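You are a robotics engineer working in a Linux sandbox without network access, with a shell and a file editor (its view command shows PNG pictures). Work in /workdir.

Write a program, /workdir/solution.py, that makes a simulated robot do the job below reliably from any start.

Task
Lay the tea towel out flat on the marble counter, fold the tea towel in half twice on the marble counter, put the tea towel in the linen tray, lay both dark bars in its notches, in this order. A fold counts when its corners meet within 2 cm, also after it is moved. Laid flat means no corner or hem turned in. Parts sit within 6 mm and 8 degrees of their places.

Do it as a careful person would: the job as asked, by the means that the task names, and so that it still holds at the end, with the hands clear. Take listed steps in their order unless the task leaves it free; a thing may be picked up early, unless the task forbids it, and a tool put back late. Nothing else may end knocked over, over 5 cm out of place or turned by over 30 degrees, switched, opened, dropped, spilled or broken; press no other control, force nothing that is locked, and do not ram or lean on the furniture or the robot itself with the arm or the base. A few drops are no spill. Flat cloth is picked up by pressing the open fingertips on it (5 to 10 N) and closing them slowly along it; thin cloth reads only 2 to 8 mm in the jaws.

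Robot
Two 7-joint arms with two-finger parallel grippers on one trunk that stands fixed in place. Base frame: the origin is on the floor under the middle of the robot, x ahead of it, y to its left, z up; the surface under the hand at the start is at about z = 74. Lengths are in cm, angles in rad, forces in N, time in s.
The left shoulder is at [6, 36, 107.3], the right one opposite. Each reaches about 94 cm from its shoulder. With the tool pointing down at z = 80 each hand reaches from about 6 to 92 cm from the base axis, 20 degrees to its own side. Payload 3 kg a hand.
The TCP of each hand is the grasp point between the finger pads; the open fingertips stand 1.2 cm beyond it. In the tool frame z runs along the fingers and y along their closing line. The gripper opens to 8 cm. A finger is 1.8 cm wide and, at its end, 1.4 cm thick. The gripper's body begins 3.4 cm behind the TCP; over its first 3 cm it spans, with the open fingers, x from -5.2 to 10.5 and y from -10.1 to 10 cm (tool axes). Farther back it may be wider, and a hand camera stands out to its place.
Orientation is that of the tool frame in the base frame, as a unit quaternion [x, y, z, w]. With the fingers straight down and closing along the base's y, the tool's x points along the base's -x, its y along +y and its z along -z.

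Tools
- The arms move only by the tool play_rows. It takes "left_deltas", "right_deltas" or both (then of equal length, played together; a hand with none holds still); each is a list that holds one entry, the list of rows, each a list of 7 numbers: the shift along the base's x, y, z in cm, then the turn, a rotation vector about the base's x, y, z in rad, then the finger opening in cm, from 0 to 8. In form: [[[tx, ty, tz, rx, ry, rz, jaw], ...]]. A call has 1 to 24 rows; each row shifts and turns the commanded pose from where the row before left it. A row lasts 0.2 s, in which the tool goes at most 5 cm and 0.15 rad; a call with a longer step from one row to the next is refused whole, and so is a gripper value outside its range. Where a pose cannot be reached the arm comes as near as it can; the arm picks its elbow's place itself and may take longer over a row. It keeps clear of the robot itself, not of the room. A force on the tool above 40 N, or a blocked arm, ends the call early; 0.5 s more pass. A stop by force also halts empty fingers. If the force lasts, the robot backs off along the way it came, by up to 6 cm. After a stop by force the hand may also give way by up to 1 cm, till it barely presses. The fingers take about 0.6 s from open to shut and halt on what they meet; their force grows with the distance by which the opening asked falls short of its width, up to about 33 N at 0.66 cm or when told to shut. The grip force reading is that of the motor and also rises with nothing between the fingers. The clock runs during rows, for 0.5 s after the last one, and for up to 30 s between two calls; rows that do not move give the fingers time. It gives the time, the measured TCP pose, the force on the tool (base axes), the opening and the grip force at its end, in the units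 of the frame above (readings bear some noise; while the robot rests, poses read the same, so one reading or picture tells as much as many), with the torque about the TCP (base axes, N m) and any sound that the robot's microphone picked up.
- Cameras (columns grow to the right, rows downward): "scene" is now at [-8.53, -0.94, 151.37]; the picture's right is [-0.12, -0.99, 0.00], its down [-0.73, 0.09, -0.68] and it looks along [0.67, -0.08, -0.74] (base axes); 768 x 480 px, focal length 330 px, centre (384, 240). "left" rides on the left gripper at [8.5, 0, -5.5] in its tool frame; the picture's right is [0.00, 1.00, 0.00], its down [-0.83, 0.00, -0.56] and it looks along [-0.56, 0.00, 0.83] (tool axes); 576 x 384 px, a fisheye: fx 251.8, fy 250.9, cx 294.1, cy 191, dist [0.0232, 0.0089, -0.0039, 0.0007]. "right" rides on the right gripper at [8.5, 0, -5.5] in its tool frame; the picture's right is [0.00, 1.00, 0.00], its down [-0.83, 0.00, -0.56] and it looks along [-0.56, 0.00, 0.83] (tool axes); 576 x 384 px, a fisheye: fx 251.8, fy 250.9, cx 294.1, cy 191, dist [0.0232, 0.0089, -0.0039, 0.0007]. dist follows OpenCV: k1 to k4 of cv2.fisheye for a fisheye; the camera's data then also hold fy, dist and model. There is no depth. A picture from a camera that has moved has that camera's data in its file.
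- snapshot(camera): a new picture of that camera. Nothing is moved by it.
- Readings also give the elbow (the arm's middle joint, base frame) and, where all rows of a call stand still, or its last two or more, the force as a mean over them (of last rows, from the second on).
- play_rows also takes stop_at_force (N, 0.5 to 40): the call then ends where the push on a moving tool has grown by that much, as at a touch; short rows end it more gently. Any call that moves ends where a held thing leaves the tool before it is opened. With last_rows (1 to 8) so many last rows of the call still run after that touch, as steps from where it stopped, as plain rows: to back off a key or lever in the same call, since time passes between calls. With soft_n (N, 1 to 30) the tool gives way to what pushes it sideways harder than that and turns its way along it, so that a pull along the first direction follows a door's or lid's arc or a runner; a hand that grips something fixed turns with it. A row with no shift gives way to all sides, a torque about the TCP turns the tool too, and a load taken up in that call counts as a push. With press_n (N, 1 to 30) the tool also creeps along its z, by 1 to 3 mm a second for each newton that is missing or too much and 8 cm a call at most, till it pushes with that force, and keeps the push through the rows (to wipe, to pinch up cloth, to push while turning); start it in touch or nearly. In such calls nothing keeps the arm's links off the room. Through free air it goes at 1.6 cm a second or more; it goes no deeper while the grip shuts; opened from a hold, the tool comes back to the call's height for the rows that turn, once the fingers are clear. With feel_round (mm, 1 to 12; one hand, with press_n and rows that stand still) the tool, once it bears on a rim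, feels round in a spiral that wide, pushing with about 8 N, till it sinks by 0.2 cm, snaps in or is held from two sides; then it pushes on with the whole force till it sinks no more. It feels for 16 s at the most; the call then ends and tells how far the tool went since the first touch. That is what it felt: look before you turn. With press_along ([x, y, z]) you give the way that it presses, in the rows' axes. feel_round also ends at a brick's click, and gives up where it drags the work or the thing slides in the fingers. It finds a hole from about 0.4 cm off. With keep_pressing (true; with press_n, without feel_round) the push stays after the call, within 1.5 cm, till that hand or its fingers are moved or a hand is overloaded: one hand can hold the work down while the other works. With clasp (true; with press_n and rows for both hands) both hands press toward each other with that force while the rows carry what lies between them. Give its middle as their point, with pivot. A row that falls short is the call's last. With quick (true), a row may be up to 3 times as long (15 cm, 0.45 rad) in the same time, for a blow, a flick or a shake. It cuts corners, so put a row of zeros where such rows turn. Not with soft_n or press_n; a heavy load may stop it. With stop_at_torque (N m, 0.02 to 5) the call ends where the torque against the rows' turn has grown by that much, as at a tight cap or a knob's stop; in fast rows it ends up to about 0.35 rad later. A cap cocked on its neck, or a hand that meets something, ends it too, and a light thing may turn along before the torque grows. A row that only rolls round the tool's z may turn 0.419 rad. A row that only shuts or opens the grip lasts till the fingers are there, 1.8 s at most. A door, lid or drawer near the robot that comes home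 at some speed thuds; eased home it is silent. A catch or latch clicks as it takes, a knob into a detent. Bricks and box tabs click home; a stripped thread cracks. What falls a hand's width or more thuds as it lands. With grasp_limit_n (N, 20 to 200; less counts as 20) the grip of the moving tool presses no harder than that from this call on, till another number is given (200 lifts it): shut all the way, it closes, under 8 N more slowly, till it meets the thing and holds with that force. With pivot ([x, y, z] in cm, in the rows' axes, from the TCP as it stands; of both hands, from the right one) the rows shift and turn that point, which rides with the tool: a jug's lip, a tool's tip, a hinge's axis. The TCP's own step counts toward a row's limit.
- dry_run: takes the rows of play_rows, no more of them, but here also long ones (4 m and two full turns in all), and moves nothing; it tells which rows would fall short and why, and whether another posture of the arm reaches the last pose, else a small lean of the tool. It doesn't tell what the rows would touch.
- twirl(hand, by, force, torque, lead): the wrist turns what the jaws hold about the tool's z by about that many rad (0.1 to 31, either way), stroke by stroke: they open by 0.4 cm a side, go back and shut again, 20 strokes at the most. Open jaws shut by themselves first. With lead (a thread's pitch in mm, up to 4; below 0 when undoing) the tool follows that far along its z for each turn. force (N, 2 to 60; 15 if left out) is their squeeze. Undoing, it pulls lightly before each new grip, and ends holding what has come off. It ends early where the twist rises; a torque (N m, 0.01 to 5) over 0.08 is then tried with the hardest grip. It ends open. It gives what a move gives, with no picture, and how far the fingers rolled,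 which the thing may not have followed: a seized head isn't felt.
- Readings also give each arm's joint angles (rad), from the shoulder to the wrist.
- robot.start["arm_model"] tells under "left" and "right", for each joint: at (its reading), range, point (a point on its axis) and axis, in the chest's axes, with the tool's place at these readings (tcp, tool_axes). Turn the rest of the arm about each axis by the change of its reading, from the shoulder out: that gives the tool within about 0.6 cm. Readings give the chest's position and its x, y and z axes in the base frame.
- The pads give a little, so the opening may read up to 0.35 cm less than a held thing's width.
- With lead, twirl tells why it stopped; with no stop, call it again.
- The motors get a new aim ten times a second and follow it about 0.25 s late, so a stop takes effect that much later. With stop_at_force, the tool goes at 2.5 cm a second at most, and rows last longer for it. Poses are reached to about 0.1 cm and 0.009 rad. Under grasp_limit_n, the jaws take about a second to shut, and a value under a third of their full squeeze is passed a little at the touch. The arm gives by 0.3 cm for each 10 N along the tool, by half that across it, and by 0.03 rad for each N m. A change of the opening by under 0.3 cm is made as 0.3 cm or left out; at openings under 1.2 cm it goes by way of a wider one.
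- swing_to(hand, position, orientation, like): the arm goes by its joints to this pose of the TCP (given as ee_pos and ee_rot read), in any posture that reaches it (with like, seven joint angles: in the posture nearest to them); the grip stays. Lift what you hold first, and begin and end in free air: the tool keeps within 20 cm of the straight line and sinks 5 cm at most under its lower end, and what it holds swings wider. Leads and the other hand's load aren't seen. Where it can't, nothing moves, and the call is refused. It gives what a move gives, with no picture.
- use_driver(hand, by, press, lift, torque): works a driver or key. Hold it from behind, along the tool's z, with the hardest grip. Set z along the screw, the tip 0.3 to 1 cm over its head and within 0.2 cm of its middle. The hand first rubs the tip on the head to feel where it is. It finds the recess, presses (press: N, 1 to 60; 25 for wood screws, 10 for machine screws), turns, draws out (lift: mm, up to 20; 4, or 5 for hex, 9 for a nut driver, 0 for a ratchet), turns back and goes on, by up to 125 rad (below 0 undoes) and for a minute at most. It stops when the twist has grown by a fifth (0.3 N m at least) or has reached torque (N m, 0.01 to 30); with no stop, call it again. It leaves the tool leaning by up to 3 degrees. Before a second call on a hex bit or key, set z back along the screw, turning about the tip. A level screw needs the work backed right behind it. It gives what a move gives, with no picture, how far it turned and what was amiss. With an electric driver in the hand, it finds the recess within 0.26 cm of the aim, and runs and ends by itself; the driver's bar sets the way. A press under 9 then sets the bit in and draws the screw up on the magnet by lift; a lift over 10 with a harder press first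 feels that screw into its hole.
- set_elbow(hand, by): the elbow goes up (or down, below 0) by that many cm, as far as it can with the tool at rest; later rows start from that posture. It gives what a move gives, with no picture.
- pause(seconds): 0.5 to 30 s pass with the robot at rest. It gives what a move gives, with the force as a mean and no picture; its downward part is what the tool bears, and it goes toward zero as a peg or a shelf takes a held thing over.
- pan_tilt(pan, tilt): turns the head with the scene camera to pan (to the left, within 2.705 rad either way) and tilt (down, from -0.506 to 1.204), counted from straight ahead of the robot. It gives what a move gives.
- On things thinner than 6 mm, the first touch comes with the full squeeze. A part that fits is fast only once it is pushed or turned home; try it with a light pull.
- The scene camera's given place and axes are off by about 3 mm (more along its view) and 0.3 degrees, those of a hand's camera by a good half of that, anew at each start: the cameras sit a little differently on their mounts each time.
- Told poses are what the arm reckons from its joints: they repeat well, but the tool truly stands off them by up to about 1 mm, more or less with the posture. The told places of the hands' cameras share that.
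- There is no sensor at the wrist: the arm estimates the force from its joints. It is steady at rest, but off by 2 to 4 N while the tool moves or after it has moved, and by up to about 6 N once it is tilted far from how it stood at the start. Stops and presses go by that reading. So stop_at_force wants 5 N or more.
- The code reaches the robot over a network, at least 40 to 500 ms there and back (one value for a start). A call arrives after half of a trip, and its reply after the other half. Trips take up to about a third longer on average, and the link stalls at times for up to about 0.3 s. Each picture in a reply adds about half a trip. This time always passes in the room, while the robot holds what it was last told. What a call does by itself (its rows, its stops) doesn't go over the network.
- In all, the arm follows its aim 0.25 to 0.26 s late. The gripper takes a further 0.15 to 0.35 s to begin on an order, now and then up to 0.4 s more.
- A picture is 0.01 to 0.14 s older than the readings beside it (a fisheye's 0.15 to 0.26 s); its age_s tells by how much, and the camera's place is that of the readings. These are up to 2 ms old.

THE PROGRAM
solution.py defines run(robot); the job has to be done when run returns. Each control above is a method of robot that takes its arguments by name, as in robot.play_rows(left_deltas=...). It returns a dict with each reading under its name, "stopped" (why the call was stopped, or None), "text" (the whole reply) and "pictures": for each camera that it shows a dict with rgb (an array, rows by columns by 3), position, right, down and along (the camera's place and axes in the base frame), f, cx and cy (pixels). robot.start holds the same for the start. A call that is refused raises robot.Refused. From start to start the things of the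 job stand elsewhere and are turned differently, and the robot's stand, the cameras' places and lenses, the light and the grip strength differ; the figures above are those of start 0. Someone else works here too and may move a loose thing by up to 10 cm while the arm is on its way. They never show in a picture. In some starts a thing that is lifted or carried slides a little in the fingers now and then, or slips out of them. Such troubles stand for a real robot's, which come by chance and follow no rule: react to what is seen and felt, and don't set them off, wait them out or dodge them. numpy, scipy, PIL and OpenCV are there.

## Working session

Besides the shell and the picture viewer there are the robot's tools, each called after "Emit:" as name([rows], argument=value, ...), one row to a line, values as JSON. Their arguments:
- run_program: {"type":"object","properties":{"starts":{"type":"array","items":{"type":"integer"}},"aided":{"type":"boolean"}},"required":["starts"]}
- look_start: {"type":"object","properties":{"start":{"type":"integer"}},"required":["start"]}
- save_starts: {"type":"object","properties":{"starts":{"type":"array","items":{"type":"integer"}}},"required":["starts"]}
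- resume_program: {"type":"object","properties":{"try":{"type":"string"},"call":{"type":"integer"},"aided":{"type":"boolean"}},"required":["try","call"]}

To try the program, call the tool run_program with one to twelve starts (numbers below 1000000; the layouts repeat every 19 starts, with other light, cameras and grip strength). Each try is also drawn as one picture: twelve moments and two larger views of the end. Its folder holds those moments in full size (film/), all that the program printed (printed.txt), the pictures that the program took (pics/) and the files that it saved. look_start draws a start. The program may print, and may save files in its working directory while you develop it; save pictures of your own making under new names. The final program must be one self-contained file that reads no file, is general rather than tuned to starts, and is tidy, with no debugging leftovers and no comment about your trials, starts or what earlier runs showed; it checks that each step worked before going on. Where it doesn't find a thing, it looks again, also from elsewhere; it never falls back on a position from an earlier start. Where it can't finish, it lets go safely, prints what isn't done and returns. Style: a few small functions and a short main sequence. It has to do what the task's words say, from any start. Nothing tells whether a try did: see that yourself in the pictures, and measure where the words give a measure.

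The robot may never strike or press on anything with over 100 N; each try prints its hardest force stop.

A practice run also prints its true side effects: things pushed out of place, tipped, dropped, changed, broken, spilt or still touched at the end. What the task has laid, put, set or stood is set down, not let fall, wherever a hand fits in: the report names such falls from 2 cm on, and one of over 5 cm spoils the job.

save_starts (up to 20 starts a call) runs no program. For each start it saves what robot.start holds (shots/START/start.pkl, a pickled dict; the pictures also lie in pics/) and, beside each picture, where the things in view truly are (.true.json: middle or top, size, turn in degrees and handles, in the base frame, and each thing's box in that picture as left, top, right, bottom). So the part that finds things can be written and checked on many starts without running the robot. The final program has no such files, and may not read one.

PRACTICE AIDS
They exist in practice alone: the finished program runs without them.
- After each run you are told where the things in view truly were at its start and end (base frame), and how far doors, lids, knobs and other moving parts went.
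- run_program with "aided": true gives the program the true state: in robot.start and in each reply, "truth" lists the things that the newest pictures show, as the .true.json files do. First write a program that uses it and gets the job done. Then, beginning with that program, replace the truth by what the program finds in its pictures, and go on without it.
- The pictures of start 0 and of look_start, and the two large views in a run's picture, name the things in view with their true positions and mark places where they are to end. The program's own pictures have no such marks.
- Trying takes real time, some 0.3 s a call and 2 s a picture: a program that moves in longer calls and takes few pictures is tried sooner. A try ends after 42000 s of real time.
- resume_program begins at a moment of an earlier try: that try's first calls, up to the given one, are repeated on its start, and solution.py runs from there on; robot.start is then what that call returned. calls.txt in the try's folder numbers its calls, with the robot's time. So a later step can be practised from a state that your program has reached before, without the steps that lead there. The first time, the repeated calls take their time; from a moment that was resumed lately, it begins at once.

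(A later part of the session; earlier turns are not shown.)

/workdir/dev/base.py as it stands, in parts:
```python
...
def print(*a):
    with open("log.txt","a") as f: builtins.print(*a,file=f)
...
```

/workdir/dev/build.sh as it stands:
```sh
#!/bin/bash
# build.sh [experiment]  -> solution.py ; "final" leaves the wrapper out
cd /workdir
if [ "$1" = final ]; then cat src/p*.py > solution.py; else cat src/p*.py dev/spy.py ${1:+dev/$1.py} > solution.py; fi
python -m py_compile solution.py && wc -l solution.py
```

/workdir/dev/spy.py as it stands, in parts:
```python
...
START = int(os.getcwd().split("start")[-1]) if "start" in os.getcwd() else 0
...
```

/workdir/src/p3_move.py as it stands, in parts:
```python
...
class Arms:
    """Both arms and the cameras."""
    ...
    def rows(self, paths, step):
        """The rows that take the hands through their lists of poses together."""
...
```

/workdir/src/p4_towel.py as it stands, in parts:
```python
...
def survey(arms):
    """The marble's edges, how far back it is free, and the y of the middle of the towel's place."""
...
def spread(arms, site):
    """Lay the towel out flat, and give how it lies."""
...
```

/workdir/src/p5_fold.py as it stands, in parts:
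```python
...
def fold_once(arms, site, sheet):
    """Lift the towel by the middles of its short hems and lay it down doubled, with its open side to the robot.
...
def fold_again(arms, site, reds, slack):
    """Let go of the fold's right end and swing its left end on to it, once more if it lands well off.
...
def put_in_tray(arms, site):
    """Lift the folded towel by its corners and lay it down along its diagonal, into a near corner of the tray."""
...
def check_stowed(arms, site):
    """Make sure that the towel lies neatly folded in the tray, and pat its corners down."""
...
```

```bash
cd /workdir && cat > dev/regq.py <<'E'
import sys,glob,re,numpy as np
sp=lambda T,n=3:np.linalg.norm((T[:,None]-T)[...,:n],axis=2).max()
N=np.linalg.norm; rows=[]
for run in sys.argv[1:]:
  for d in sorted(glob.glob(f'runs/{int(run):03d}_start*')):
    for l in open(d+'/log.txt'):
        w=l.split()
        if l.startswith('   fit_sheet'): sk=float(w[4])
        if l.startswith('   flat'): S=np.array(eval(w[1])); face=''.join(w[2:])
        if l.startswith('   peek'):
            P=np.array(eval(w[2]))
            if w[1]=='strip': ST=P
            if w[1]=='swing': SW=P
            if w[1]=='tray' and sp(P)<3.2:
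                true=(N((S[1]-S[3])[:2])-N((S[2]-S[0])[:2]))*57/90
                r=[sk,true,*(ST[3]-ST[2])[:2],*(ST[0]-ST[1])[:2],*(SW[3]-SW[2])[:2],*(SW[0]-SW[1])[:2],*(SW[2]-SW[1])[:2],*(P[3]-P[2])[:2],*(P[0]-P[1])[:2],*(P[2]-P[1])[:2],P[3,2]-P[0,2],sp(P,2),sp(P)]
                print(d[5:].replace('_start','.'),face,' '.join(('| ' if i%2==0 else '')+'%4.1f'%x for i,x in enumerate(r)))
                if face in('(1,0)','(0,1)'): rows.append(r)
r=np.array(rows); print('skew true | strip fl-nl | fr-nr | swing fl-nl | fr-nr | nl-nr | tray fl-nl | fr-nr | nl-nr | z 2D 3D')
for f in (np.mean,np.std): print(' '*13,' '.join(('| ' if i%2==0 else '')+'%4.1f'%x for i,x in enumerate(f(r,0))))
print(' '*13,' '.join(('| ' if i%2==0 else '')+'%4.1f'%x for i,x in enumerate(np.polyfit(r[:,0],r,1)[0])))
E
python dev/regq.py 82 83 84 86 88
```

```text
082.324 (1,0) |  2.1  1.6 |  0.2  0.2 | -0.3  0.0 |  0.0  0.8 | -0.1  0.2 | -0.2 -0.4 |  0.8 -0.1 |  0.2  0.2 |  0.0  0.0 |  1.5  0.8 |  1.6
082.326 (1,0) |  1.8  1.8 |  0.0  0.4 |  0.1 -0.2 |  0.2  0.4 |  0.2  0.0 | -0.3  0.1 |  0.7 -0.2 | -0.1  0.1 |  0.2  0.1 |  1.6  1.0 |  1.9
082.328 (1,0) |  1.8  1.7 |  0.4  0.1 | -0.1 -0.1 | -0.4  1.2 |  0.1  0.2 |  0.5 -0.6 |  1.1  0.2 |  0.1 -0.1 | -0.3 -0.9 |  1.1  1.1 |  1.4
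082.330 (1,1) |  1.6  2.4 | -1.6  1.9 |  0.3  0.2 | -0.2 -1.6 |  0.2  0.3 |  0.1  2.6 | -1.1  0.0 |  0.4 -0.3 |  2.2 -0.4 |  1.5  2.2 |  2.2
082.334 (1,0) |  1.7  1.8 |  0.2  0.7 | -0.1  0.2 |  0.0 -0.1 |  0.1  0.4 | -0.5  0.4 |  0.2  0.0 |  0.2  0.1 |  0.6  0.2 |  1.1  0.8 |  1.3
082.336 (1,0) |  1.7  1.5 | -0.1  0.4 |  0.1  0.0 |  0.1  0.7 |  0.1  0.1 | -0.6  0.0 |  0.8  0.3 |  0.0  0.4 |  0.1  0.5 |  1.5  1.2 |  1.8
082.338 (1,1) |  1.8  1.4 | -0.4  1.2 |  0.4  0.1 | -0.2 -2.0 |  0.2  0.2 | -0.2  2.4 | -1.0 -0.2 |  0.0  0.1 |  1.9  0.1 |  1.2  1.9 |  1.9
082.339 (1,0) |  1.7  1.5 |  0.2  0.4 |  0.6  0.0 | -0.2  0.3 |  0.6  0.1 | -0.1  0.4 |  0.3  0.2 |  0.2 -0.2 |  0.7 -0.2 |  1.0  1.0 |  1.3
082.341 (1,1) |  1.9  2.1 |  0.3  0.6 |  0.8  0.7 | -0.2 -0.6 |  0.5  0.5 | -0.4  1.5 | -0.4 -0.2 |  0.2 -0.2 |  1.4  0.3 |  1.1  1.4 |  1.5
083.342 (1,0) |  1.7  1.7 | -0.2  0.2 | -0.3 -0.1 | -1.1  1.5 | -0.2  0.1 |  1.0 -1.1 |  1.7  1.0 | -0.1 -0.1 | -1.0 -1.6 |  1.3  2.0 |  2.3
083.343 (1,0) |  1.4  1.2 | -0.1  0.0 | -0.3 -0.4 |  0.0  0.8 | -0.1 -0.2 | -0.2 -0.8 |  0.7 -0.1 | -0.1  0.2 | -0.5  0.0 |  1.5  0.7 |  1.6
083.344 (1,1) |  1.5  2.3 |  0.0  0.6 |  0.0  0.5 | -0.1 -0.3 |  0.1  0.6 | -0.4  0.3 | -0.1 -0.1 |  0.1  0.1 |  0.4  0.1 |  1.1  0.4 |  1.1
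083.345 (1,1) |  1.9  1.5 |  0.1  1.0 |  0.1  0.2 | -0.2 -1.6 |  0.1  0.5 |  0.3  2.4 | -1.0  0.0 |  0.2  0.2 |  2.1 -0.9 |  0.9  2.3 |  2.3
083.346 (1,0) |  1.3  1.3 |  0.1 -0.2 |  0.1 -0.2 | -0.9  1.3 |  0.1 -0.1 |  0.5 -1.3 |  1.5  0.5 | -0.3  0.0 | -1.0 -0.6 |  0.9  1.6 |  1.6
083.347 (1,0) |  1.7  1.7 |  0.4  0.1 | -0.3  0.0 |  0.2  0.6 | -0.1  0.2 | -0.4 -0.7 |  0.7 -0.2 |  0.0  0.1 | -0.5 -0.1 |  1.1  0.7 |  1.2
083.348 (1,0) |  1.1  1.0 |  0.3  0.1 |  0.5 -0.7 | -0.2  0.9 |  0.4 -0.4 |  0.2 -1.0 |  0.8 -0.1 | -0.5 -0.2 | -0.7 -0.4 |  1.3  0.8 |  1.5
083.351 (1,1) |  2.0  1.3 | -0.1  0.9 |  0.0  0.5 | -0.1 -0.9 |  0.0  0.5 |  0.4  0.8 | -0.4  0.0 |  0.6 -0.2 |  0.4 -0.2 |  1.3  0.6 |  1.4
083.354 (1,0) |  1.6  1.0 |  0.2  0.4 | -0.5 -0.1 | -0.9  1.5 | -0.2  0.1 |  0.6 -1.5 |  1.7  0.5 |  0.2  0.4 | -1.4 -1.0 |  1.5  2.1 |  2.2
083.357 (1,0) |  1.4  1.4 |  0.2  0.3 | -0.1 -0.1 | -1.2  1.3 |  0.0  0.0 |  0.0 -0.4 |  1.5  0.8 | -0.2  0.0 | -0.1 -0.3 |  0.8  1.7 |  1.9
083.359 (1,0) |  1.8  1.6 |  0.3 -0.1 | -0.2 -0.1 | -0.3  1.0 |  0.0  0.0 |  0.1 -1.3 |  1.0  0.1 | -0.1  0.1 | -0.9 -0.3 |  1.0  1.0 |  1.1
084.361 (1,0) |  1.5  1.4 |  0.4  0.2 | -0.1 -0.1 | -0.1  0.9 |  0.1  0.0 |  0.6 -0.7 |  0.8  0.1 |  0.0  0.0 | -0.2 -1.0 |  1.4  1.1 |  1.8
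084.361 (1,0) |  1.5  1.4 |  0.4  0.2 | -0.1 -0.1 | -0.1  0.9 |  0.1  0.0 |  0.6 -0.7 |  0.9  0.2 | -0.1 -0.1 | -0.4 -1.1 |  1.3  1.2 |  1.6
084.362 (1,1) |  2.0  1.8 |  0.2  1.0 | -0.3  0.9 |  0.0 -0.6 | -0.2  1.0 | -0.8  1.4 | -0.5  0.0 |  0.7  0.6 |  1.4  0.5 |  1.3  1.5 |  1.8
084.362 (1,1) |  2.0  1.8 |  0.2  1.0 | -0.3  0.9 |  0.0 -0.6 | -0.2  1.0 | -0.8  1.4 | -0.5  0.0 |  0.7  0.6 |  1.4  0.5 |  1.3  1.5 |  1.8
084.364 (1,0) |  1.7  1.6 |  0.1  0.3 |  0.1  0.4 | -0.8  1.1 |  0.2  0.4 |  0.6 -0.8 |  1.3  0.5 |  0.3 -0.2 | -0.4 -0.8 |  0.8  1.4 |  1.4
084.364 (1,0) |  1.7  1.6 |  0.1  0.3 |  0.1  0.4 | -0.8  1.1 |  0.2  0.4 |  0.6 -0.8 |  1.3  0.5 |  0.2 -0.2 | -0.5 -0.8 |  0.8  1.4 |  1.4
084.366 (1,0) |  1.5  1.5 |  0.3  0.1 |  0.1  0.0 |  0.0  0.7 |  0.1  0.1 |  0.1 -1.1 |  0.7  0.1 |  0.0  0.1 | -0.7 -0.7 |  1.1  1.1 |  1.3
084.366 (1,0) |  1.5  1.5 |  0.3  0.1 |  0.1  0.0 |  0.0  0.7 |  0.1  0.1 |  0.1 -1.1 |  0.7  0.1 |  0.0  0.1 | -0.7 -0.7 |  1.0  1.1 |  1.2
084.367 (1,0) |  1.4  0.9 |  0.3  0.4 | -0.5  0.2 |  0.3  0.7 | -0.4  0.4 | -1.0  0.2 |  0.8 -0.3 |  0.4  0.4 |  0.5  0.6 |  1.8  1.3 |  2.0
084.367 (1,0) |  1.4  0.9 |  0.3  0.4 | -0.5  0.2 |  0.3  0.7 | -0.4  0.4 | -1.0  0.2 |  0.6 -0.2 |  0.3  0.4 |  0.5  0.5 |  1.7  1.1 |  1.9
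084.370 (1,0) |  1.9  0.6 |  0.3 -0.4 | -0.3 -0.6 | -0.1  0.9 | -0.1 -0.4 | -0.3 -1.0 |  1.0 -0.1 | -0.3  0.1 | -0.6  0.1 |  1.2  1.0 |  1.4
084.370 (1,0) |  1.9  0.6 |  0.3 -0.4 | -0.3 -0.6 | -0.1  0.9 | -0.1 -0.4 | -0.3 -1.0 |  0.9 -0.1 | -0.3  0.1 | -0.5  0.1 |  1.0  0.9 |  1.2
084.371 (1,1) |  2.0  1.9 |  0.3  0.7 |  0.1  0.3 |  0.0 -0.6 |  0.1  0.3 | -0.1  0.7 | -0.3 -0.2 |  0.2  0.2 |  0.7  0.0 |  1.1  0.7 |  1.2
084.371 (1,1) |  2.0  1.9 |  0.3  0.7 |  0.1  0.3 |  0.0 -0.6 |  0.1  0.3 | -0.1  0.7 | -0.2 -0.3 |  0.2  0.2 |  0.7  0.0 |  1.0  0.7 |  1.2
084.374 (1,1) |  1.9  1.8 |  0.1  0.8 |  0.1  0.6 | -0.7 -0.2 |  0.1  0.6 |  0.7 -0.4 |  0.1  0.3 |  0.3  0.3 | -0.5 -0.8 |  1.1  1.4 |  1.6
084.374 (1,1) |  1.9  1.8 |  0.1  0.8 |  0.1  0.6 | -0.7 -0.2 |  0.1  0.6 |  0.7 -0.4 |  0.0  0.2 |  0.3  0.3 | -0.4 -0.7 |  1.1  1.2 |  1.5
084.375 (1,0) |  1.6  1.5 |  0.1  0.1 | -0.1 -0.3 |  0.2  0.6 | -0.2 -0.2 | -0.7  0.1 |  0.6 -0.3 |  0.1  0.1 |  0.6  0.2 |  1.4  1.2 |  1.8
084.375 (1,0) |  1.6  1.5 |  0.1  0.1 | -0.1 -0.3 |  0.2  0.6 | -0.2 -0.2 | -0.7  0.1 |  0.6 -0.3 |  0.0  0.1 |  0.5  0.2 |  1.3  1.1 |  1.7
084.376 (1,0) |  1.2  1.4 |  0.3  0.0 |  0.2  0.1 |  0.0  0.9 |  0.4  0.3 | -0.2 -1.0 |  0.9 -0.1 |  0.0  0.0 | -0.7  0.0 |  1.1  0.9 |  1.1
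084.376 (1,0) |  1.2  1.4 |  0.3  0.0 |  0.2  0.1 |  0.0  0.9 |  0.4  0.3 | -0.2 -1.0 |  0.9 -0.1 |  0.1  0.0 | -0.6  0.0 |  1.1  0.9 |  1.1
084.393 (1,0) |  1.8  1.9 | -0.1  0.2 |  0.1 -0.1 | -0.9  1.2 |  0.1  0.0 |  0.9 -0.8 |  1.2  0.5 | -0.1 -0.1 | -0.4 -1.0 |  1.3  1.3 |  1.6
084.393 (1,0) |  1.8  1.9 | -0.1  0.2 |  0.1 -0.1 | -0.9  1.2 |  0.1  0.0 |  0.9 -0.8 |  1.3  0.5 | -0.1 -0.1 | -0.4 -1.1 |  1.3  1.4 |  1.7
086.400 (1,0) |  1.4  1.3 |  0.2 -0.1 | -0.2 -0.5 |  0.3  0.7 | -0.2 -0.2 | -0.5 -0.4 |  0.9 -0.7 | -0.2  0.2 | -0.2  0.2 |  1.9  1.1 |  2.2
086.406 (1,1) |  1.8  2.7 | -0.7  1.5 |  0.3  0.2 | -0.8 -1.4 |  0.2  0.2 |  1.0  1.6 | -1.0  0.7 |  1.4 -1.5 |  1.7 -1.0 |  2.2  2.1 |  2.6
086.408 (1,0) |  2.1  1.2 |  0.5 -0.1 |  0.0  0.0 | -0.2  1.2 |  0.0  0.1 |  0.1 -0.5 |  1.1  0.0 |  0.1  0.0 | -0.2 -0.3 |  1.4  1.1 |  1.6
086.412 (1,0) |  1.9  1.6 |  0.4 -0.1 | -0.4 -0.2 | -0.3  1.2 | -0.1  0.0 | -0.1 -1.2 |  1.3  0.0 | -0.1  0.2 | -0.9 -0.1 |  1.2  1.3 |  1.4
086.419 (1,0) |  1.7  2.0 |  0.1 -0.1 |  0.5 -0.5 | -0.1  0.9 |  0.5 -0.5 |  0.4 -0.9 |  0.9  0.0 | -0.1 -0.4 | -0.6 -0.5 |  1.1  0.9 |  1.2
086.425 (1,0) |  1.6  1.9 |  0.1 -0.3 |  0.2 -0.2 | -0.5  1.4 |  0.3 -0.2 |  0.7 -1.3 |  1.2  0.6 |  0.0 -0.2 | -1.0 -0.5 |  1.6  1.3 |  2.0
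086.427 (1,0) |  2.0  0.8 |  0.2  0.0 | -0.4 -1.1 | -0.2  0.3 | -0.3 -0.6 | -0.3 -0.5 |  0.3 -0.1 | -0.2  0.1 |  0.0  0.2 |  1.1  0.5 |  1.2
086.438 (1,0) |  1.6  1.5 |  0.1 -0.1 | -0.3 -0.1 | -0.8  1.2 | -0.1 -0.1 |  0.3 -1.2 |  1.3  0.5 | -0.1  0.0 | -0.7 -0.5 |  1.2  1.4 |  1.5
086.444 (1,0) |  1.6  1.5 |  0.2  0.0 | -0.3 -0.4 |  0.0  0.5 | -0.2 -0.2 | -0.4 -0.2 |  0.6  0.0 |  0.0 -0.2 |  0.1  0.0 |  1.2  0.7 |  1.4
086.446 (1,1) |  1.9  1.3 | -0.2  1.0 |  0.1  0.4 | -0.2 -1.0 |  0.1  0.5 | -0.1  0.6 | -0.5  0.0 |  0.4  0.0 |  0.5 -0.1 |  1.5  0.5 |  1.6
086.482 (0,0) |  1.5  2.7 | -0.5  1.6 |  0.1  0.3 | -0.4 -0.7 | -0.1  0.5 |  0.0  0.7 | -0.2  0.1 |  0.3 -0.1 |  0.2 -0.6 |  2.2  0.6 |  2.3
088.494 (1,0) |  1.5  1.6 |  0.3  0.3 |  0.0  0.4 | -0.1  0.4 |  0.0  0.5 |  0.1 -0.4 |  0.5  0.1 |  0.3  0.2 | -0.2 -0.5 |  0.8  0.9 |  1.0
088.502 (1,0) |  1.5  1.7 |  0.4  0.2 |  0.0  0.0 |  0.2  0.4 |  0.1  0.2 | -0.4 -0.4 |  0.6 -0.1 |  0.0  0.0 | -0.3  0.0 |  1.2  0.6 |  1.2
088.503 (1,0) |  1.9  0.8 |  0.4  0.2 |  0.1 -0.6 |  0.0  0.3 |  0.0 -0.3 | -0.2  0.0 |  0.4 -0.1 | -0.2  0.2 |  0.1  0.0 |  1.0  0.8 |  1.3
088.505 (1,1) |  1.8  2.0 |  0.0  0.8 |  0.0  0.2 | -0.3 -0.6 | -0.1  0.3 |  0.3  0.6 | -0.2  0.0 |  0.3  0.3 |  0.6 -0.5 |  1.2  0.9 |  1.4
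088.507 (1,0) |  2.2  1.8 |  0.1  0.2 | -0.2 -0.2 | -0.6  1.0 |  0.0  0.0 |  1.0 -1.0 |  0.9  0.3 | -0.1  0.0 | -0.7 -1.3 |  1.2  1.5 |  1.6
088.510 (1,0) |  1.9  1.9 | -0.2  0.0 |  0.2 -0.5 | -0.9  1.3 |  0.1 -0.1 |  0.8 -1.3 |  1.3  0.5 | -0.2  0.1 | -0.9 -0.9 |  0.7  1.4 |  1.7
088.514 (0,0) |  1.6  2.5 | -0.1  1.9 | -1.4  1.0 | -0.1 -1.4 | -1.5  0.9 | -2.0  2.6 | -0.7 -0.2 |  0.9  1.5 |  2.5  1.8 |  1.3  3.1 |  3.1
088.520 (1,0) |  1.7  1.6 |  0.3  0.3 | -0.2 -0.2 | -0.3  1.0 |  0.0 -0.1 |  0.3 -0.4 |  1.1  0.2 | -0.1 -0.1 | -0.5 -0.5 |  1.3  1.1 |  1.5
088.539 (1,0) |  1.7  1.4 |  0.3  0.0 | -0.6 -0.3 | -0.5  1.2 | -0.3 -0.1 |  0.2 -0.7 |  1.1  0.6 |  0.2 -0.2 | -0.4  0.0 |  0.9  1.3 |  1.4
skew true | strip fl-nl | fr-nr | swing fl-nl | fr-nr | nl-nr | tray fl-nl | fr-nr | nl-nr | z 2D 3D
              |  1.6  1.4 |  0.2  0.1 | -0.1 -0.2 | -0.3  0.9 |  0.0  0.0 |  0.1 -0.6 |  0.9  0.1 | -0.0  0.0 | -0.3 -0.3 |  1.2  1.1 |  1.5
              |  0.2  0.3 |  0.2  0.2 |  0.3  0.3 |  0.4  0.4 |  0.2  0.3 |  0.5  0.5 |  0.4  0.3 |  0.2  0.2 |  0.5  0.5 |  0.3  0.3 |  0.3
              |  1.0  0.2 | -0.0 -0.1 | -0.2 -0.2 | -0.3  0.0 | -0.2 -0.2 |  0.5  0.0 | -0.0  0.2 |  0.0 -0.0 |  0.1 -0.3 | -0.1 -0.0 | -0.1
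```

```bash
cd /workdir && cat > dev/g7.py <<'E'
SKEW = ((2.7, 3.5)[START in (1083, 1087, 1089, 1096, 1098, 1100)], 0.4)
PATIENCE = 260
TRIES = 1
def trial(robot):
    arms = Arms(robot)
    site = survey(arms)
    sheet = spread(arms, site)
    fold_once(arms, site, sheet)
    fold_again(arms, site, sheet.reds, 9)
    put_in_tray(arms, site)
    check_stowed(arms, site)
E
dev/build.sh g7
```

```text
1590 solution.py
```

Emit:
run_program(starts=[1083,1085,1087,1088,1089,1091,1096,1097,1098,1099,1100,1101], aided=true)

```text
start 1083: the program ran to its end; ended at 304 s after 133 calls; force stops 0; side effects: none; picture: runs/099_start1083/film.png
truly, at the start (base frame, cm): tea towel middle [66.6, 24.0, 76.1], its own corners [[51.0, 19.4, 74.1], [65.8, 16.9, 74.1], [74.7, 32.6, 74.1], [68.4, 25.5, 81.4]], 22% lying open; marble counter top [75.0, -9.0, 74.0], turned 90.0 degrees; linen tray top [73.5, -47.0, 74.8], turned -90.0 degrees; dark bar middle [51.5, -42.7, 74.8], turned -93.0 degrees; dark bar middle [56.5, -46.5, 74.8], turned -92.0 degrees; linen tray middle [73.5, -47.0, 76.3], turned -90.0 degrees
truly, at the end (base frame, cm): tea towel middle [73.3, -47.9, 75.2], its own corners [[62.1, -39.3, 75.1], [63.6, -38.2, 75.1], [63.6, -38.3, 74.9], [63.1, -39.0, 76.0]], 26% lying open; marble counter top [75.0, -9.0, 74.0], turned 90.0 degrees; linen tray top [73.5, -47.0, 74.8], turned -90.0 degrees; dark bar middle [51.5, -42.7, 74.8], turned -93.0 degrees; dark bar middle [56.5, -46.5, 74.8], turned -92.0 degrees; linen tray middle [73.5, -47.0, 76.3], turned -90.0 degrees; wing nut middle [55.0, 47.5, 75.2], turned -120.0 degrees; thick washer middle [66.5, 48.5, 74.4], turned -90.0 degrees; wing nut middle [59.5, 54.5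, 75.2], turned -70.0 degrees; copper hopper middle [70.5, -72.8, 76.3], turned -90.0 degrees; grounds drawer middle [56.4, -72.8, 76.3], turned -90.0 degrees; hopper lid middle [80.5, -68.3, 74.7], turned -90.0 degrees; pusher block middle [74.0, 47.5, 75.8], turned -90.0 degrees; thick washer middle [67.5, 55.0, 74.4], turned -90.0 degrees; mailer leaflet middle [93.9, -11.1, 88.7], turned -78.0 degrees; follower disc middle [78.0, 55.0, 75.8], turned -90.0 degrees
truly, parts that move: blue mailer left front ear turns from 90 (shut) to 0 (open) degrees: -0 at the start, -0 to -0 on the way, -0 at the end; blue mailer front wall turns from 90 (shut) to 0 (open) degrees: 0 at the start, 0 to 0 on the way, 0 at the end

start 1085: the program ran to its end; ended at 285 s after 133 calls; force stops 0; side effects: none; picture: runs/099_start1085/film.png
truly, at the start (base frame, cm): tea towel middle [63.0, 27.7, 75.9], its own corners [[47.2, 24.6, 74.1], [60.1, 20.1, 74.1], [71.7, 35.6, 74.1], [67.3, 35.6, 74.7]], 21% lying open; marble counter top [69.9, -4.0, 74.0], turned 90.0 degrees; linen tray top [68.5, -42.0, 74.8], turned -90.0 degrees; dark bar middle [45.6, -32.2, 74.8], turned -95.0 degrees; dark bar middle [50.4, -37.3, 74.8], turned -91.0 degrees; mailer leaflet middle [86.4, -1.4, 88.7], turned -93.0 degrees; linen tray middle [68.5, -42.0, 76.3], turned -90.0 degrees
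truly, at the end (base frame, cm): tea towel middle [67.9, -42.6, 75.1], its own corners [[57.2, -33.5, 75.8], [57.6, -33.6, 75.6], [57.5, -33.4, 74.9], [57.9, -33.8, 76.4]], 26% lying open; marble counter top [69.9, -4.0, 74.0], turned 90.0 degrees; linen tray top [68.5, -42.0, 74.8], turned -90.0 degrees; dark bar middle [45.6, -32.2, 74.8], turned -95.0 degrees; dark bar middle [50.4, -37.3, 74.8], turned -91.0 degrees; linen tray middle [68.5, -42.0, 76.3], turned -90.0 degrees; wing nut middle [50.0, 52.5, 75.2], turned -120.0 degrees; thick washer middle [61.5, 53.5, 74.4], turned -90.0 degrees; wing nut middle [54.5, 59.5, 75.2], turned -70.0 degrees; copper hopper middle [65.5, -67.8, 76.3], turned -90.0 degrees; hopper lid middle [75.5, -63.3, 74.7], turned -90.0 degrees; grounds drawer middle [51.4, -67.8, 76.3], turned -90.0 degrees; pusher block middle [69.0, 52.5, 75.8], turned -90.0 degrees; thick washer middle [62.5, 60.0, 74.4], turned -90.0 degrees; follower disc middle [73.0, 60.0, 75.8], turned -90.0 degrees; mailer leaflet middle [86.4, -1.4, 88.7], turned -93.0 degrees
truly, parts that move: blue mailer left front ear turns from 90 (shut) to 0 (open) degrees: -0 at the start, -0 to -0 on the way, -0 at the end; blue mailer front wall turns from 90 (shut) to 0 (open) degrees: 0 at the start, 0 to 0 on the way, 0 at the end; blue mailer right front ear turns from 90 (shut) to 0 (open) degrees: -0 at the start, -0 to -0 on the way, -0 at the end; blue mailer right outer wall turns from 90 (shut) to 0 (open) degrees: -0 at the start, -0 to -0 on the way, -0 at the end; blue mailer right inner wall turns from 90 (shut) to 0 (open) degrees: -0 at the start, -0 to -0 on the way, -0 at the end

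start 1087: the program ran to its end; ended at 266 s after 133 calls; force stops 0; side effects: none; picture: runs/099_start1087/film.png
truly, at the start (base frame, cm): tea towel middle [65.4, 37.1, 75.9], its own corners [[49.2, 35.3, 74.1], [64.2, 30.4, 74.1], [74.0, 45.8, 74.1], [70.2, 41.0, 75.1]], 23% lying open; marble counter top [70.0, -4.0, 74.0], turned 90.0 degrees; linen tray top [68.5, -42.0, 74.8], turned -90.0 degrees; dark bar middle [46.2, -42.7, 74.8], turned -90.0 degrees; dark bar middle [51.3, -41.4, 74.8], turned -88.0 degrees; linen tray middle [68.5, -42.0, 76.3], turned -90.0 degrees; mailer leaflet middle [87.5, -2.2, 88.7], turned -99.0 degrees; grounds drawer middle [51.4, -67.8, 76.3], turned -90.0 degrees
truly, at the end (base frame, cm): tea towel middle [68.1, -43.6, 75.3], its own corners [[57.9, -34.0, 75.7], [58.8, -33.2, 75.1], [58.8, -33.1, 74.9], [59.5, -33.8, 76.1]], 26% lying open; marble counter top [70.0, -4.0, 74.0], turned 90.0 degrees; linen tray top [68.5, -42.0, 74.8], turned -90.0 degrees; dark bar middle [46.2, -42.7, 74.8], turned -90.0 degrees; dark bar middle [51.3, -41.4, 74.8], turned -88.0 degrees; linen tray middle [68.5, -42.0, 76.3], turned -90.0 degrees; wing nut middle [50.0, 52.5, 75.2], turned -120.0 degrees; thick washer middle [61.5, 53.5, 74.4], turned -90.0 degrees; wing nut middle [54.5, 59.5, 75.2], turned -70.0 degrees; hopper lid middle [75.5, -63.3, 74.7], turned -90.0 degrees; copper hopper middle [65.5, -67.8, 76.3], turned -90.0 degrees; pusher block middle [69.0, 52.5, 75.8], turned -90.0 degrees; grounds drawer middle [51.4, -67.8, 76.3], turned -90.0 degrees; thick washer middle [62.5, 60.0, 74.4], turned -90.0 degrees; follower disc middle [73.0, 60.0, 75.8], turned -90.0 degrees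; mailer leaflet middle [87.5, -2.2, 88.7], turned -99.0 degrees
truly, parts that move: blue mailer left front ear turns from 90 (shut) to 0 (open) degrees: -0 at the start, -0 to -0 on the way, -0 at the end; blue mailer front wall turns from 90 (shut) to 0 (open) degrees: 0 at the start, 0 to 0 on the way, 0 at the end; blue mailer right front ear turns from 90 (shut) to 0 (open) degrees: -0 at the start, -0 to -0 on the way, -0 at the end

start 1088: the program ran to its end; ended at 272 s after 133 calls; force stops 0; side effects: none; picture: runs/099_start1088/film.png
truly, at the start (base frame, cm): tea towel middle [70.6, 23.6, 76.0], its own corners [[55.2, 24.0, 74.1], [67.8, 17.2, 74.1], [82.7, 29.5, 74.1], [75.1, 29.5, 75.4]], 21% lying open; marble counter top [75.0, -9.0, 74.0], turned 90.0 degrees; linen tray top [73.5, -47.0, 74.8], turned -90.0 degrees; dark bar middle [50.3, -46.6, 74.8], turned -90.0 degrees; dark bar middle [55.4, -50.1, 74.8], turned 94.0 degrees; linen tray middle [73.5, -47.0, 76.3], turned -90.0 degrees
truly, at the end (base frame, cm): tea towel middle [73.4, -48.2, 75.2], its own corners [[62.4, -39.4, 75.1], [63.5, -38.6, 75.4], [63.1, -38.7, 74.9], [64.1, -38.9, 75.9]], 26% lying open; marble counter top [75.0, -9.0, 74.0], turned 90.0 degrees; linen tray top [73.5, -47.0, 74.8], turned -90.0 degrees; dark bar middle [50.3, -46.6, 74.8], turned -90.0 degrees; dark bar middle [55.4, -50.1, 74.8], turned 94.0 degrees; linen tray middle [73.5, -47.0, 76.3], turned -90.0 degrees; wing nut middle [55.0, 47.5, 75.2], turned -120.0 degrees; thick washer middle [66.5, 48.5, 74.4], turned -90.0 degrees; wing nut middle [59.5, 54.5, 75.2], turned -70.0 degrees; copper hopper middle [70.5, -72.8, 76.3], turned -90.0 degrees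; hopper lid middle [80.5, -68.3, 74.7], turned -90.0 degrees; grounds drawer middle [56.4, -72.8, 76.3], turned -90.0 degrees; pusher block middle [74.0, 47.5, 75.8], turned -90.0 degrees; thick washer middle [67.5, 55.0, 74.4], turned -90.0 degrees; follower disc middle [78.0, 55.0, 75.8], turned -90.0 degrees; ring burr middle [79.5, -78.3, 75.1], turned -20.0 degrees
truly, parts that move: blue mailer left front ear turns from 90 (shut) to 0 (open) degrees: -0 at the start, -0 to -0 on the way, -0 at the end; blue mailer left outer wall turns from 90 (shut) to 0 (open) degrees: -0 at the start, -0 to -0 on the way, -0 at the end; blue mailer front wall turns from 90 (shut) to 0 (open) degrees: -0 at the start, -0 to -0 on the way, -0 at the end; blue mailer right front ear turns from 90 (shut) to 0 (open) degrees: -0 at the start, -0 to -0 on the way, -0 at the end; blue mailer right outer wall turns from 90 (shut) to 0 (open) degrees: -0 at the start, -0 to -0 on the way, -0 at the end; blue mailer right wall top turns from 90 (shut) to 0 (open) degrees: -0 at the start, -0 to -0 on the way, -0 at the end; blue mailer right inner wall turns from 90 (shut) to 0 (open) degrees: -0 at the start, -0 to -0 on the way, -0 at the end

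start 1089: the program ran to its end; ended at 280 s after 139 calls; force stops 0; side effects: none; picture: runs/099_start1089/film.png
truly, at the start (base frame, cm): tea towel middle [59.9, 17.5, 75.9], its own corners [[44.7, 15.0, 74.1], [59.5, 10.9, 74.2], [68.0, 27.4, 74.1], [58.7, 15.3, 80.3]], 20% lying open; marble counter top [70.0, -14.0, 74.0], turned 90.0 degrees; linen tray top [68.5, -52.0, 74.8], turned -90.0 degrees; dark bar middle [44.4, -49.2, 74.8], turned -87.0 degrees; dark bar middle [49.7, -51.8, 74.8], turned -95.0 degrees; mailer leaflet middle [86.4, -7.9, 88.7], turned -98.0 degrees; pusher block middle [69.0, 42.5, 75.8], turned -90.0 degrees; thick washer middle [61.5, 43.5, 74.4], turned -90.0 degrees; wing nut middle [50.0, 42.5, 75.2], turned -120.0 degrees; linen tray middle [68.5, -52.0, 76.3], turned -90.0 degrees
truly, at the end (base frame, cm): tea towel middle [67.9, -53.2, 75.2], its own corners [[56.9, -44.3, 75.5], [57.9, -43.5, 75.1], [57.9, -43.5, 74.9], [58.3, -44.0, 75.9]], 26% lying open; marble counter top [70.0, -14.0, 74.0], turned 90.0 degrees; linen tray top [68.5, -52.0, 74.8], turned -90.0 degrees; dark bar middle [44.4, -49.2, 74.8], turned -87.0 degrees; dark bar middle [49.7, -51.8, 74.8], turned -95.0 degrees; linen tray middle [68.5, -52.0, 76.3], turned -90.0 degrees; wing nut middle [50.0, 42.5, 75.2], turned -120.0 degrees; thick washer middle [61.5, 43.5, 74.4], turned -90.0 degrees; wing nut middle [54.5, 49.5, 75.2], turned -70.0 degrees; pusher block middle [69.0, 42.5, 75.8], turned -90.0 degrees; grounds drawer middle [51.4, -77.8, 76.3], turned -90.0 degrees; copper hopper middle [65.5, -77.8, 76.3], turned -90.0 degrees; thick washer middle [62.5, 50.0, 74.4], turned -90.0 degrees; hopper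 lid middle [75.5, -73.3, 74.7], turned -90.0 degrees; follower disc middle [73.0, 50.0, 75.8], turned -90.0 degrees; press bar middle [48.5, 65.0, 74.9], turned -88.0 degrees
truly, parts that move: blue mailer left front ear turns from 90 (shut) to 0 (open) degrees: -0 at the start, -0 to -0 on the way, -0 at the end

start 1091: the program ran to its end; ended at 265 s after 124 calls; force stops 0; side effects: none; picture: runs/099_start1091/film.png
truly, at the start (base frame, cm): tea towel middle [64.1, 29.6, 76.4], its own corners [[49.0, 34.7, 74.1], [59.4, 24.3, 74.2], [76.2, 32.4, 74.1], [62.6, 24.4, 78.0]], 20% lying open; marble counter top [69.9, -4.0, 74.0], turned 90.0 degrees; linen tray top [68.5, -42.0, 74.8], turned -90.0 degrees; dark bar middle [44.0, -40.4, 74.8], turned -94.0 degrees; dark bar middle [50.0, -38.5, 74.8], turned -91.0 degrees; linen tray middle [68.5, -42.0, 76.3], turned -90.0 degrees; mailer leaflet middle [83.2, 5.1, 88.7], turned -91.0 degrees; wing nut middle [50.0, 52.5, 75.2], turned -120.0 degrees; pusher block middle [69.0, 52.5, 75.8], turned -90.0 degrees; thick washer middle [61.5, 53.5, 74.4], turned -90.0 degrees
truly, at the end (base frame, cm): tea towel middle [68.3, -43.0, 75.1], its own corners [[57.7, -34.0, 75.7], [57.6, -34.2, 75.1], [57.4, -34.0, 74.9], [58.6, -34.2, 76.2]], 26% lying open; marble counter top [69.9, -4.0, 74.0], turned 90.0 degrees; linen tray top [68.5, -42.0, 74.8], turned -90.0 degrees; dark bar middle [44.0, -40.4, 74.8], turned -94.0 degrees; dark bar middle [50.0, -38.5, 74.8], turned -91.0 degrees; linen tray middle [68.5, -42.0, 76.3], turned -90.0 degrees; wing nut middle [50.0, 52.5, 75.2], turned -120.0 degrees; thick washer middle [61.5, 53.5, 74.4], turned -90.0 degrees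; hopper lid middle [75.5, -63.3, 74.7], turned -90.0 degrees; copper hopper middle [65.5, -67.8, 76.3], turned -90.0 degrees; grounds drawer middle [51.4, -67.8, 76.3], turned -90.0 degrees; wing nut middle [54.5, 59.5, 75.2], turned -70.0 degrees; pusher block middle [69.0, 52.5, 75.8], turned -90.0 degrees; thick washer middle [62.5, 60.0, 74.4], turned -90.0 degrees; follower disc middle [73.0, 60.0, 75.8], turned -90.0 degrees; ring burr middle [74.5, -73.3, 75.1], turned -20.0 degrees
truly, parts that move: blue mailer left inner wall turns from 90 (shut) to 0 (open) degrees: -0 at the start, -0 to -0 on the way, -0 at the end; blue mailer left outer wall turns from 90 (shut) to 0 (open) degrees: -0 at the start, -0 to -0 on the way, -0 at the end; blue mailer left front ear turns from 90 (shut) to 0 (open) degrees: -0 at the start, -0 to -0 on the way, -0 at the end; blue mailer front wall turns from 90 (shut) to 0 (open) degrees: 0 at the start, 0 to 0 on the way, 0 at the end

start 1096: the program ran to its end; ended at 297 s after 148 calls; force stops 0; side effects: none; picture: runs/099_start1096/film.png
truly, at the start (base frame, cm): tea towel middle [67.9, 36.0, 76.0], its own corners [[52.7, 33.6, 74.1], [67.1, 29.3, 74.1], [78.0, 43.3, 74.1], [72.1, 41.9, 76.0]], 21% lying open; marble counter top [79.9, 1.0, 74.0], turned 90.0 degrees; linen tray top [78.5, -37.0, 74.8], turned -90.0 degrees; dark bar middle [55.4, -30.2, 74.8], turned -90.0 degrees; dark bar middle [60.0, -37.9, 74.8], turned -91.0 degrees; linen tray middle [78.5, -37.0, 76.3], turned -90.0 degrees; wing nut middle [60.0, 57.5, 75.2], turned -120.0 degrees
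truly, at the end (base frame, cm): tea towel middle [79.0, -38.3, 75.2], its own corners [[67.8, -29.4, 75.6], [69.4, -28.7, 75.9], [69.3, -28.6, 74.9], [69.3, -28.9, 76.0]], 26% lying open; marble counter top [79.9, 1.0, 74.0], turned 90.0 degrees; linen tray top [78.5, -37.0, 74.8], turned -90.0 degrees; dark bar middle [55.4, -30.2, 74.8], turned -90.0 degrees; dark bar middle [60.0, -37.9, 74.8], turned -91.0 degrees; linen tray middle [78.5, -37.0, 76.3], turned -90.0 degrees; wing nut middle [60.0, 57.5, 75.2], turned -120.0 degrees; thick washer middle [71.5, 58.5, 74.4], turned -90.0 degrees; wing nut middle [64.5, 64.5, 75.2], turned -70.0 degrees; hopper lid middle [85.5, -58.3, 74.7], turned -90.0 degrees; copper hopper middle [75.5, -62.8, 76.3], turned -90.0 degrees; grounds drawer middle [61.4, -62.8, 76.3], turned -90.0 degrees; pusher block middle [79.0, 57.5, 75.8], turned -90.0 degrees; thick washer middle [72.5, 65.0, 74.4], turned -90.0 degrees; follower disc middle [83.0, 65.0, 75.8], turned -90.0 degrees; ring burr middle [84.5, -68.3, 75.1], turned -20.0 degrees
truly, parts that move: blue mailer left front ear turns from 90 (shut) to 0 (open) degrees: -0 at the start, -0 to -0 on the way, -0 at the end; blue mailer front wall turns from 90 (shut) to 0 (open) degrees: 0 at the start, 0 to 0 on the way, 0 at the end

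start 1097: the program ran to its end; ended at 266 s after 105 calls; force stops 0; side effects: none; picture: runs/099_start1097/film.png
truly, at the start (base frame, cm): tea towel middle [61.7, 40.0, 75.9], its own corners [[45.5, 37.3, 74.1], [60.0, 33.6, 74.1], [71.1, 49.2, 74.1], [65.2, 47.1, 75.0]], 23% lying open; marble counter top [74.9, 6.0, 74.0], turned 90.0 degrees; linen tray top [73.5, -32.0, 74.8], turned -90.0 degrees; dark bar middle [50.5, -26.4, 74.8], turned -93.0 degrees; dark bar middle [54.5, -30.7, 74.8], turned -90.0 degrees; linen tray middle [73.5, -32.0, 76.3], turned -90.0 degrees; mailer leaflet middle [89.5, 16.8, 88.7], turned -84.0 degrees; grounds drawer middle [56.4, -57.8, 76.3], turned -90.0 degrees; copper hopper middle [70.5, -57.8, 76.3], turned -90.0 degrees
truly, at the end (base frame, cm): tea towel middle [69.8, 24.3, 74.7], its own corners [[70.7, 52.9, 74.2], [64.5, 11.3, 74.5], [71.6, -0.7, 74.9], [50.0, 31.6, 74.1]], 52% lying open; marble counter top [74.9, 6.0, 74.0], turned 90.0 degrees; linen tray top [73.5, -32.0, 74.8], turned -90.0 degrees; dark bar middle [50.5, -26.4, 74.8], turned -93.0 degrees; dark bar middle [54.5, -30.7, 74.8], turned -90.0 degrees; pusher block middle [74.0, 62.5, 75.8], turned -90.0 degrees; thick washer middle [66.5, 63.5, 74.4], turned -90.0 degrees; follower disc middle [78.0, 70.0, 75.8], turned -90.0 degrees; thick washer middle [67.5, 70.0, 74.4], turned -90.0 degrees; wing nut middle [55.0, 62.5, 75.2], turned -120.0 degrees; wing nut middle [59.5, 69.5, 75.2], turned -70.0 degrees; mailer leaflet middle [89.5, 16.8, 88.7], turned -84.0 degrees; press base middle [70.0, 86.0, 81.6], turned -90.0 degrees; press bar middle [53.5, 85.0, 74.9], turned -88.0 degrees
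truly, parts that move: blue mailer left inner wall turns from 90 (shut) to 0 (open) degrees: -0 at the start, -0 to -0 on the way, -0 at the end; blue mailer left wall top turns from 90 (shut) to 0 (open) degrees: -0 at the start, -0 to -0 on the way, -0 at the end; blue mailer left outer wall turns from 90 (shut) to 0 (open) degrees: -0 at the start, -0 to -0 on the way, -0 at the end; blue mailer left front ear turns from 90 (shut) to 0 (open) degrees: -0 at the start, -0 to -0 on the way, -0 at the end

start 1098: the program ran to its end; ended at 275 s after 133 calls; force stops 0; side effects: none; picture: runs/099_start1098/film.png
truly, at the start (base frame, cm): tea towel middle [73.4, 42.6, 76.2], its own corners [[57.6, 40.1, 74.1], [70.2, 36.0, 74.1], [83.6, 50.1, 74.1], [77.6, 47.2, 78.1]], 21% lying open; marble counter top [79.9, 6.0, 74.0], turned 90.0 degrees; linen tray top [78.5, -32.0, 74.8], turned -90.0 degrees; dark bar middle [55.4, -19.7, 74.8], turned -96.0 degrees; dark bar middle [61.2, -32.0, 74.8], turned -91.0 degrees; linen tray middle [78.5, -32.0, 76.3], turned -90.0 degrees
truly, at the end (base frame, cm): tea towel middle [78.6, -33.4, 75.2], its own corners [[67.4, -24.7, 74.9], [68.2, -24.4, 75.1], [68.2, -24.5, 74.9], [68.4, -24.4, 75.9]], 26% lying open; marble counter top [79.9, 6.0, 74.0], turned 90.0 degrees; linen tray top [78.5, -32.0, 74.8], turned -90.0 degrees; dark bar middle [55.4, -19.7, 74.8], turned -96.0 degrees; dark bar middle [61.2, -32.0, 74.8], turned -91.0 degrees; linen tray middle [78.5, -32.0, 76.3], turned -90.0 degrees; wing nut middle [60.0, 62.5, 75.2], turned -120.0 degrees; copper hopper middle [75.5, -57.8, 76.3], turned -90.0 degrees; grounds drawer middle [61.4, -57.8, 76.3], turned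 -90.0 degrees; hopper lid middle [85.5, -53.3, 74.7], turned -90.0 degrees; thick washer middle [71.5, 63.5, 74.4], turned -90.0 degrees; wing nut middle [64.5, 69.5, 75.2], turned -70.0 degrees; pusher block middle [79.0, 62.5, 75.8], turned -90.0 degrees; thick washer middle [72.5, 70.0, 74.4], turned -90.0 degrees; mailer leaflet middle [96.9, 2.9, 88.7], turned -102.0 degrees; ring burr middle [84.5, -63.3, 75.1], turned -20.0 degrees
truly, parts that move: blue mailer left inner wall turns from 90 (shut) to 0 (open) degrees: -0 at the start, -0 to -0 on the way, -0 at the end; blue mailer left wall top turns from 90 (shut) to 0 (open) degrees: -0 at the start, -0 to -0 on the way, -0 at the end; blue mailer left outer wall turns from 90 (shut) to 0 (open) degrees: -0 at the start, -0 to -0 on the way, -0 at the end; blue mailer front wall turns from 90 (shut) to 0 (open) degrees: 0 at the start, 0 to 0 on the way, 0 at the end; blue mailer right front ear turns from 90 (shut) to 0 (open) degrees: -0 at the start, -0 to -0 on the way, -0 at the end; blue mailer left front ear turns from 90 (shut) to 0 (open) degrees: -0 at the start, -0 to -0 on the way, -0 at the end

start 1099: the program ran to its end; ended at 273 s after 133 calls; force stops 0; side effects: none; picture: runs/099_start1099/film.png
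truly, at the start (base frame, cm): tea towel middle [75.2, 31.8, 76.0], its own corners [[59.0, 34.9, 74.1], [70.8, 25.8, 74.1], [86.5, 35.0, 74.1], [82.3, 37.4, 74.1]], 23% lying open; marble counter top [75.0, -4.0, 74.0], turned 90.0 degrees; linen tray top [73.5, -42.0, 74.8], turned -90.0 degrees; dark bar middle [48.3, -41.6, 74.8], turned -94.0 degrees; dark bar middle [54.2, -33.8, 74.8], turned -98.0 degrees; linen tray middle [73.5, -42.0, 76.3], turned -90.0 degrees; wing nut middle [55.0, 52.5, 75.2], turned -120.0 degrees; mailer leaflet middle [89.1, -5.5, 88.7], turned -107.0 degrees; thick washer middle [66.5, 53.5, 74.4], turned -90.0 degrees; pusher block middle [74.0, 52.5, 75.8], turned -90.0 degrees
truly, at the end (base frame, cm): tea towel middle [73.8, -42.9, 75.1], its own corners [[62.6, -34.5, 75.7], [63.3, -33.5, 75.1], [63.4, -33.5, 74.9], [64.2, -34.1, 76.1]], 26% lying open; marble counter top [75.0, -4.0, 74.0], turned 90.0 degrees; linen tray top [73.5, -42.0, 74.8], turned -90.0 degrees; dark bar middle [48.3, -41.6, 74.8], turned -94.0 degrees; dark bar middle [54.2, -33.8, 74.8], turned -98.0 degrees; linen tray middle [73.5, -42.0, 76.3], turned -90.0 degrees; wing nut middle [55.0, 52.5, 75.2], turned -120.0 degrees; thick washer middle [66.5, 53.5, 74.4], turned -90.0 degrees; hopper lid middle [80.5, -63.3, 74.7], turned -90.0 degrees; copper hopper middle [70.5, -67.8, 76.3], turned -90.0 degrees; wing nut middle [59.5, 59.5, 75.2], turned -70.0 degrees; grounds drawer middle [56.4, -67.8, 76.3], turned -90.0 degrees; pusher block middle [74.0, 52.5, 75.8], turned -90.0 degrees; mailer leaflet middle [89.1, -5.5, 88.7], turned -107.0 degrees; thick washer middle [67.5, 60.0, 74.4], turned -90.0 degrees; follower disc middle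 [78.0, 60.0, 75.8], turned -90.0 degrees
truly, parts that move: blue mailer left inner wall turns from 90 (shut) to 0 (open) degrees: -0 at the start, -0 to -0 on the way, -0 at the end; blue mailer left outer wall turns from 90 (shut) to 0 (open) degrees: -0 at the start, -0 to -0 on the way, -0 at the end; blue mailer left front ear turns from 90 (shut) to 0 (open) degrees: -0 at the start, -0 to -0 on the way, -0 at the end; blue mailer front wall turns from 90 (shut) to 0 (open) degrees: -0 at the start, -0 to -0 on the way, -0 at the end; blue mailer right front ear turns from 90 (shut) to 0 (open) degrees: -0 at the start, -0 to -0 on the way, -0 at the end; blue mailer right outer wall turns from 90 (shut) to 0 (open) degrees: -0 at the start, -0 to -0 on the way, -0 at the end; blue mailer right inner wall turns from 90 (shut) to 0 (open) degrees: -0 at the start, -0 to -0 on the way, -0 at the end

start 1100: the program ran to its end; ended at 281 s after 139 calls; force stops 0; side effects: none; picture: runs/099_start1100/film.png
truly, at the start (base frame, cm): tea towel middle [60.0, 28.2, 76.1], its own corners [[44.4, 31.5, 74.1], [56.0, 22.6, 74.1], [70.5, 32.5, 74.1], [65.5, 33.3, 78.6]], 22% lying open; marble counter top [69.9, -4.0, 74.0], turned 90.0 degrees; linen tray top [68.5, -42.0, 74.8], turned -90.0 degrees; dark bar middle [45.0, -40.8, 74.8], turned -95.0 degrees; dark bar middle [50.9, -41.1, 74.8], turned 92.0 degrees; linen tray middle [68.5, -42.0, 76.3], turned -90.0 degrees; mailer leaflet middle [86.6, 6.6, 88.7], turned -77.0 degrees
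truly, at the end (base frame, cm): tea towel middle [68.6, -43.5, 75.2], its own corners [[58.1, -34.2, 75.1], [59.0, -33.5, 75.1], [58.7, -33.7, 74.9], [59.5, -33.9, 76.1]], 26% lying open; marble counter top [69.9, -4.0, 74.0], turned 90.0 degrees; linen tray top [68.5, -42.0, 74.8], turned -90.0 degrees; dark bar middle [45.0, -40.8, 74.8], turned -95.0 degrees; dark bar middle [50.9, -41.1, 74.8], turned 92.0 degrees; linen tray middle [68.5, -42.0, 76.3], turned -90.0 degrees; wing nut middle [50.0, 52.5, 75.2], turned -120.0 degrees; thick washer middle [61.5, 53.5, 74.4], turned -90.0 degrees; hopper lid middle [75.5, -63.3, 74.7], turned -90.0 degrees; copper hopper middle [65.5, -67.8, 76.3], turned -90.0 degrees; wing nut middle [54.5, 59.5, 75.2], turned -70.0 degrees; grounds drawer middle [51.4, -67.8, 76.3], turned -90.0 degrees; pusher block middle [69.0, 52.5, 75.8], turned -90.0 degrees; thick washer middle [62.5, 60.0, 74.4], turned -90.0 degrees; follower disc middle [73.0, 60.0, 75.8], turned -90.0 degrees; ring burr middle [74.5, -73.3, 75.1], turned -20.0 degrees
truly, parts that move: blue mailer left inner wall turns from 90 (shut) to 0 (open) degrees: -0 at the start, -0 to -0 on the way, -0 at the end; blue mailer left outer wall turns from 90 (shut) to 0 (open) degrees: -0 at the start, -0 to -0 on the way, -0 at the end; blue mailer left front ear turns from 90 (shut) to 0 (open) degrees: -0 at the start, -0 to -0 on the way, -0 at the end; blue mailer front wall turns from 90 (shut) to 0 (open) degrees: 0 at the start, 0 to 0 on the way, 0 at the end

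start 1101: the program ran to its end; ended at 317 s after 145 calls; force stops 0; side effects: none; picture: runs/099_start1101/film.png
truly, at the start (base frame, cm): tea towel middle [65.3, 27.7, 76.3], its own corners [[49.5, 24.3, 74.1], [63.8, 21.2, 74.1], [73.7, 34.7, 74.1], [64.4, 26.8, 80.0]], 20% lying open; marble counter top [75.0, -4.0, 74.0], turned 90.0 degrees; linen tray top [73.5, -42.0, 74.8], turned -90.0 degrees; dark bar middle [49.6, -42.7, 74.8], turned -96.0 degrees; dark bar middle [55.5, -33.5, 74.8], turned -87.0 degrees; linen tray middle [73.5, -42.0, 76.3], turned -90.0 degrees; mailer leaflet middle [96.8, -5.2, 88.7], turned -86.0 degrees; pusher block middle [74.0, 52.5, 75.8], turned -90.0 degrees; wing nut middle [55.0, 52.5, 75.2], turned -120.0 degrees; thick washer middle [66.5, 53.5, 74.4], turned -90.0 degrees
truly, at the end (base frame, cm): tea towel middle [73.6, -42.7, 75.2], its own corners [[63.3, -33.4, 75.9], [62.8, -33.6, 74.9], [62.3, -35.1, 75.0], [63.7, -33.5, 75.6]], 26% lying open; marble counter top [75.0, -4.0, 74.0], turned 90.0 degrees; linen tray top [73.5, -42.0, 74.8], turned -90.0 degrees; dark bar middle [49.6, -42.7, 74.8], turned -96.0 degrees; dark bar middle [55.5, -33.5, 74.8], turned -87.0 degrees; linen tray middle [73.5, -42.0, 76.3], turned -90.0 degrees; wing nut middle [55.0, 52.5, 75.2], turned -120.0 degrees; thick washer middle [66.5, 53.5, 74.4], turned -90.0 degrees; hopper lid middle [80.5, -63.3, 74.7], turned -90.0 degrees; copper hopper middle [70.5, -67.8, 76.3], turned -90.0 degrees; grounds drawer middle [56.4, -67.8, 76.3], turned -90.0 degrees; wing nut middle [59.5, 59.5, 75.2], turned -70.0 degrees; pusher block middle [74.0, 52.5, 75.8], turned -90.0 degrees; thick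 washer middle [67.5, 60.0, 74.4], turned -90.0 degrees; follower disc middle [78.0, 60.0, 75.8], turned -90.0 degrees; mailer leaflet middle [96.8, -5.2, 88.7], turned -86.0 degrees
truly, parts that move: blue mailer front wall turns from 90 (shut) to 0 (open) degrees: 0 at the start, 0 to 0 on the way, 0 at the end; blue mailer right front ear turns from 90 (shut) to 0 (open) degrees: -0 at the start, -0 to -0 on the way, -0 at the end
```

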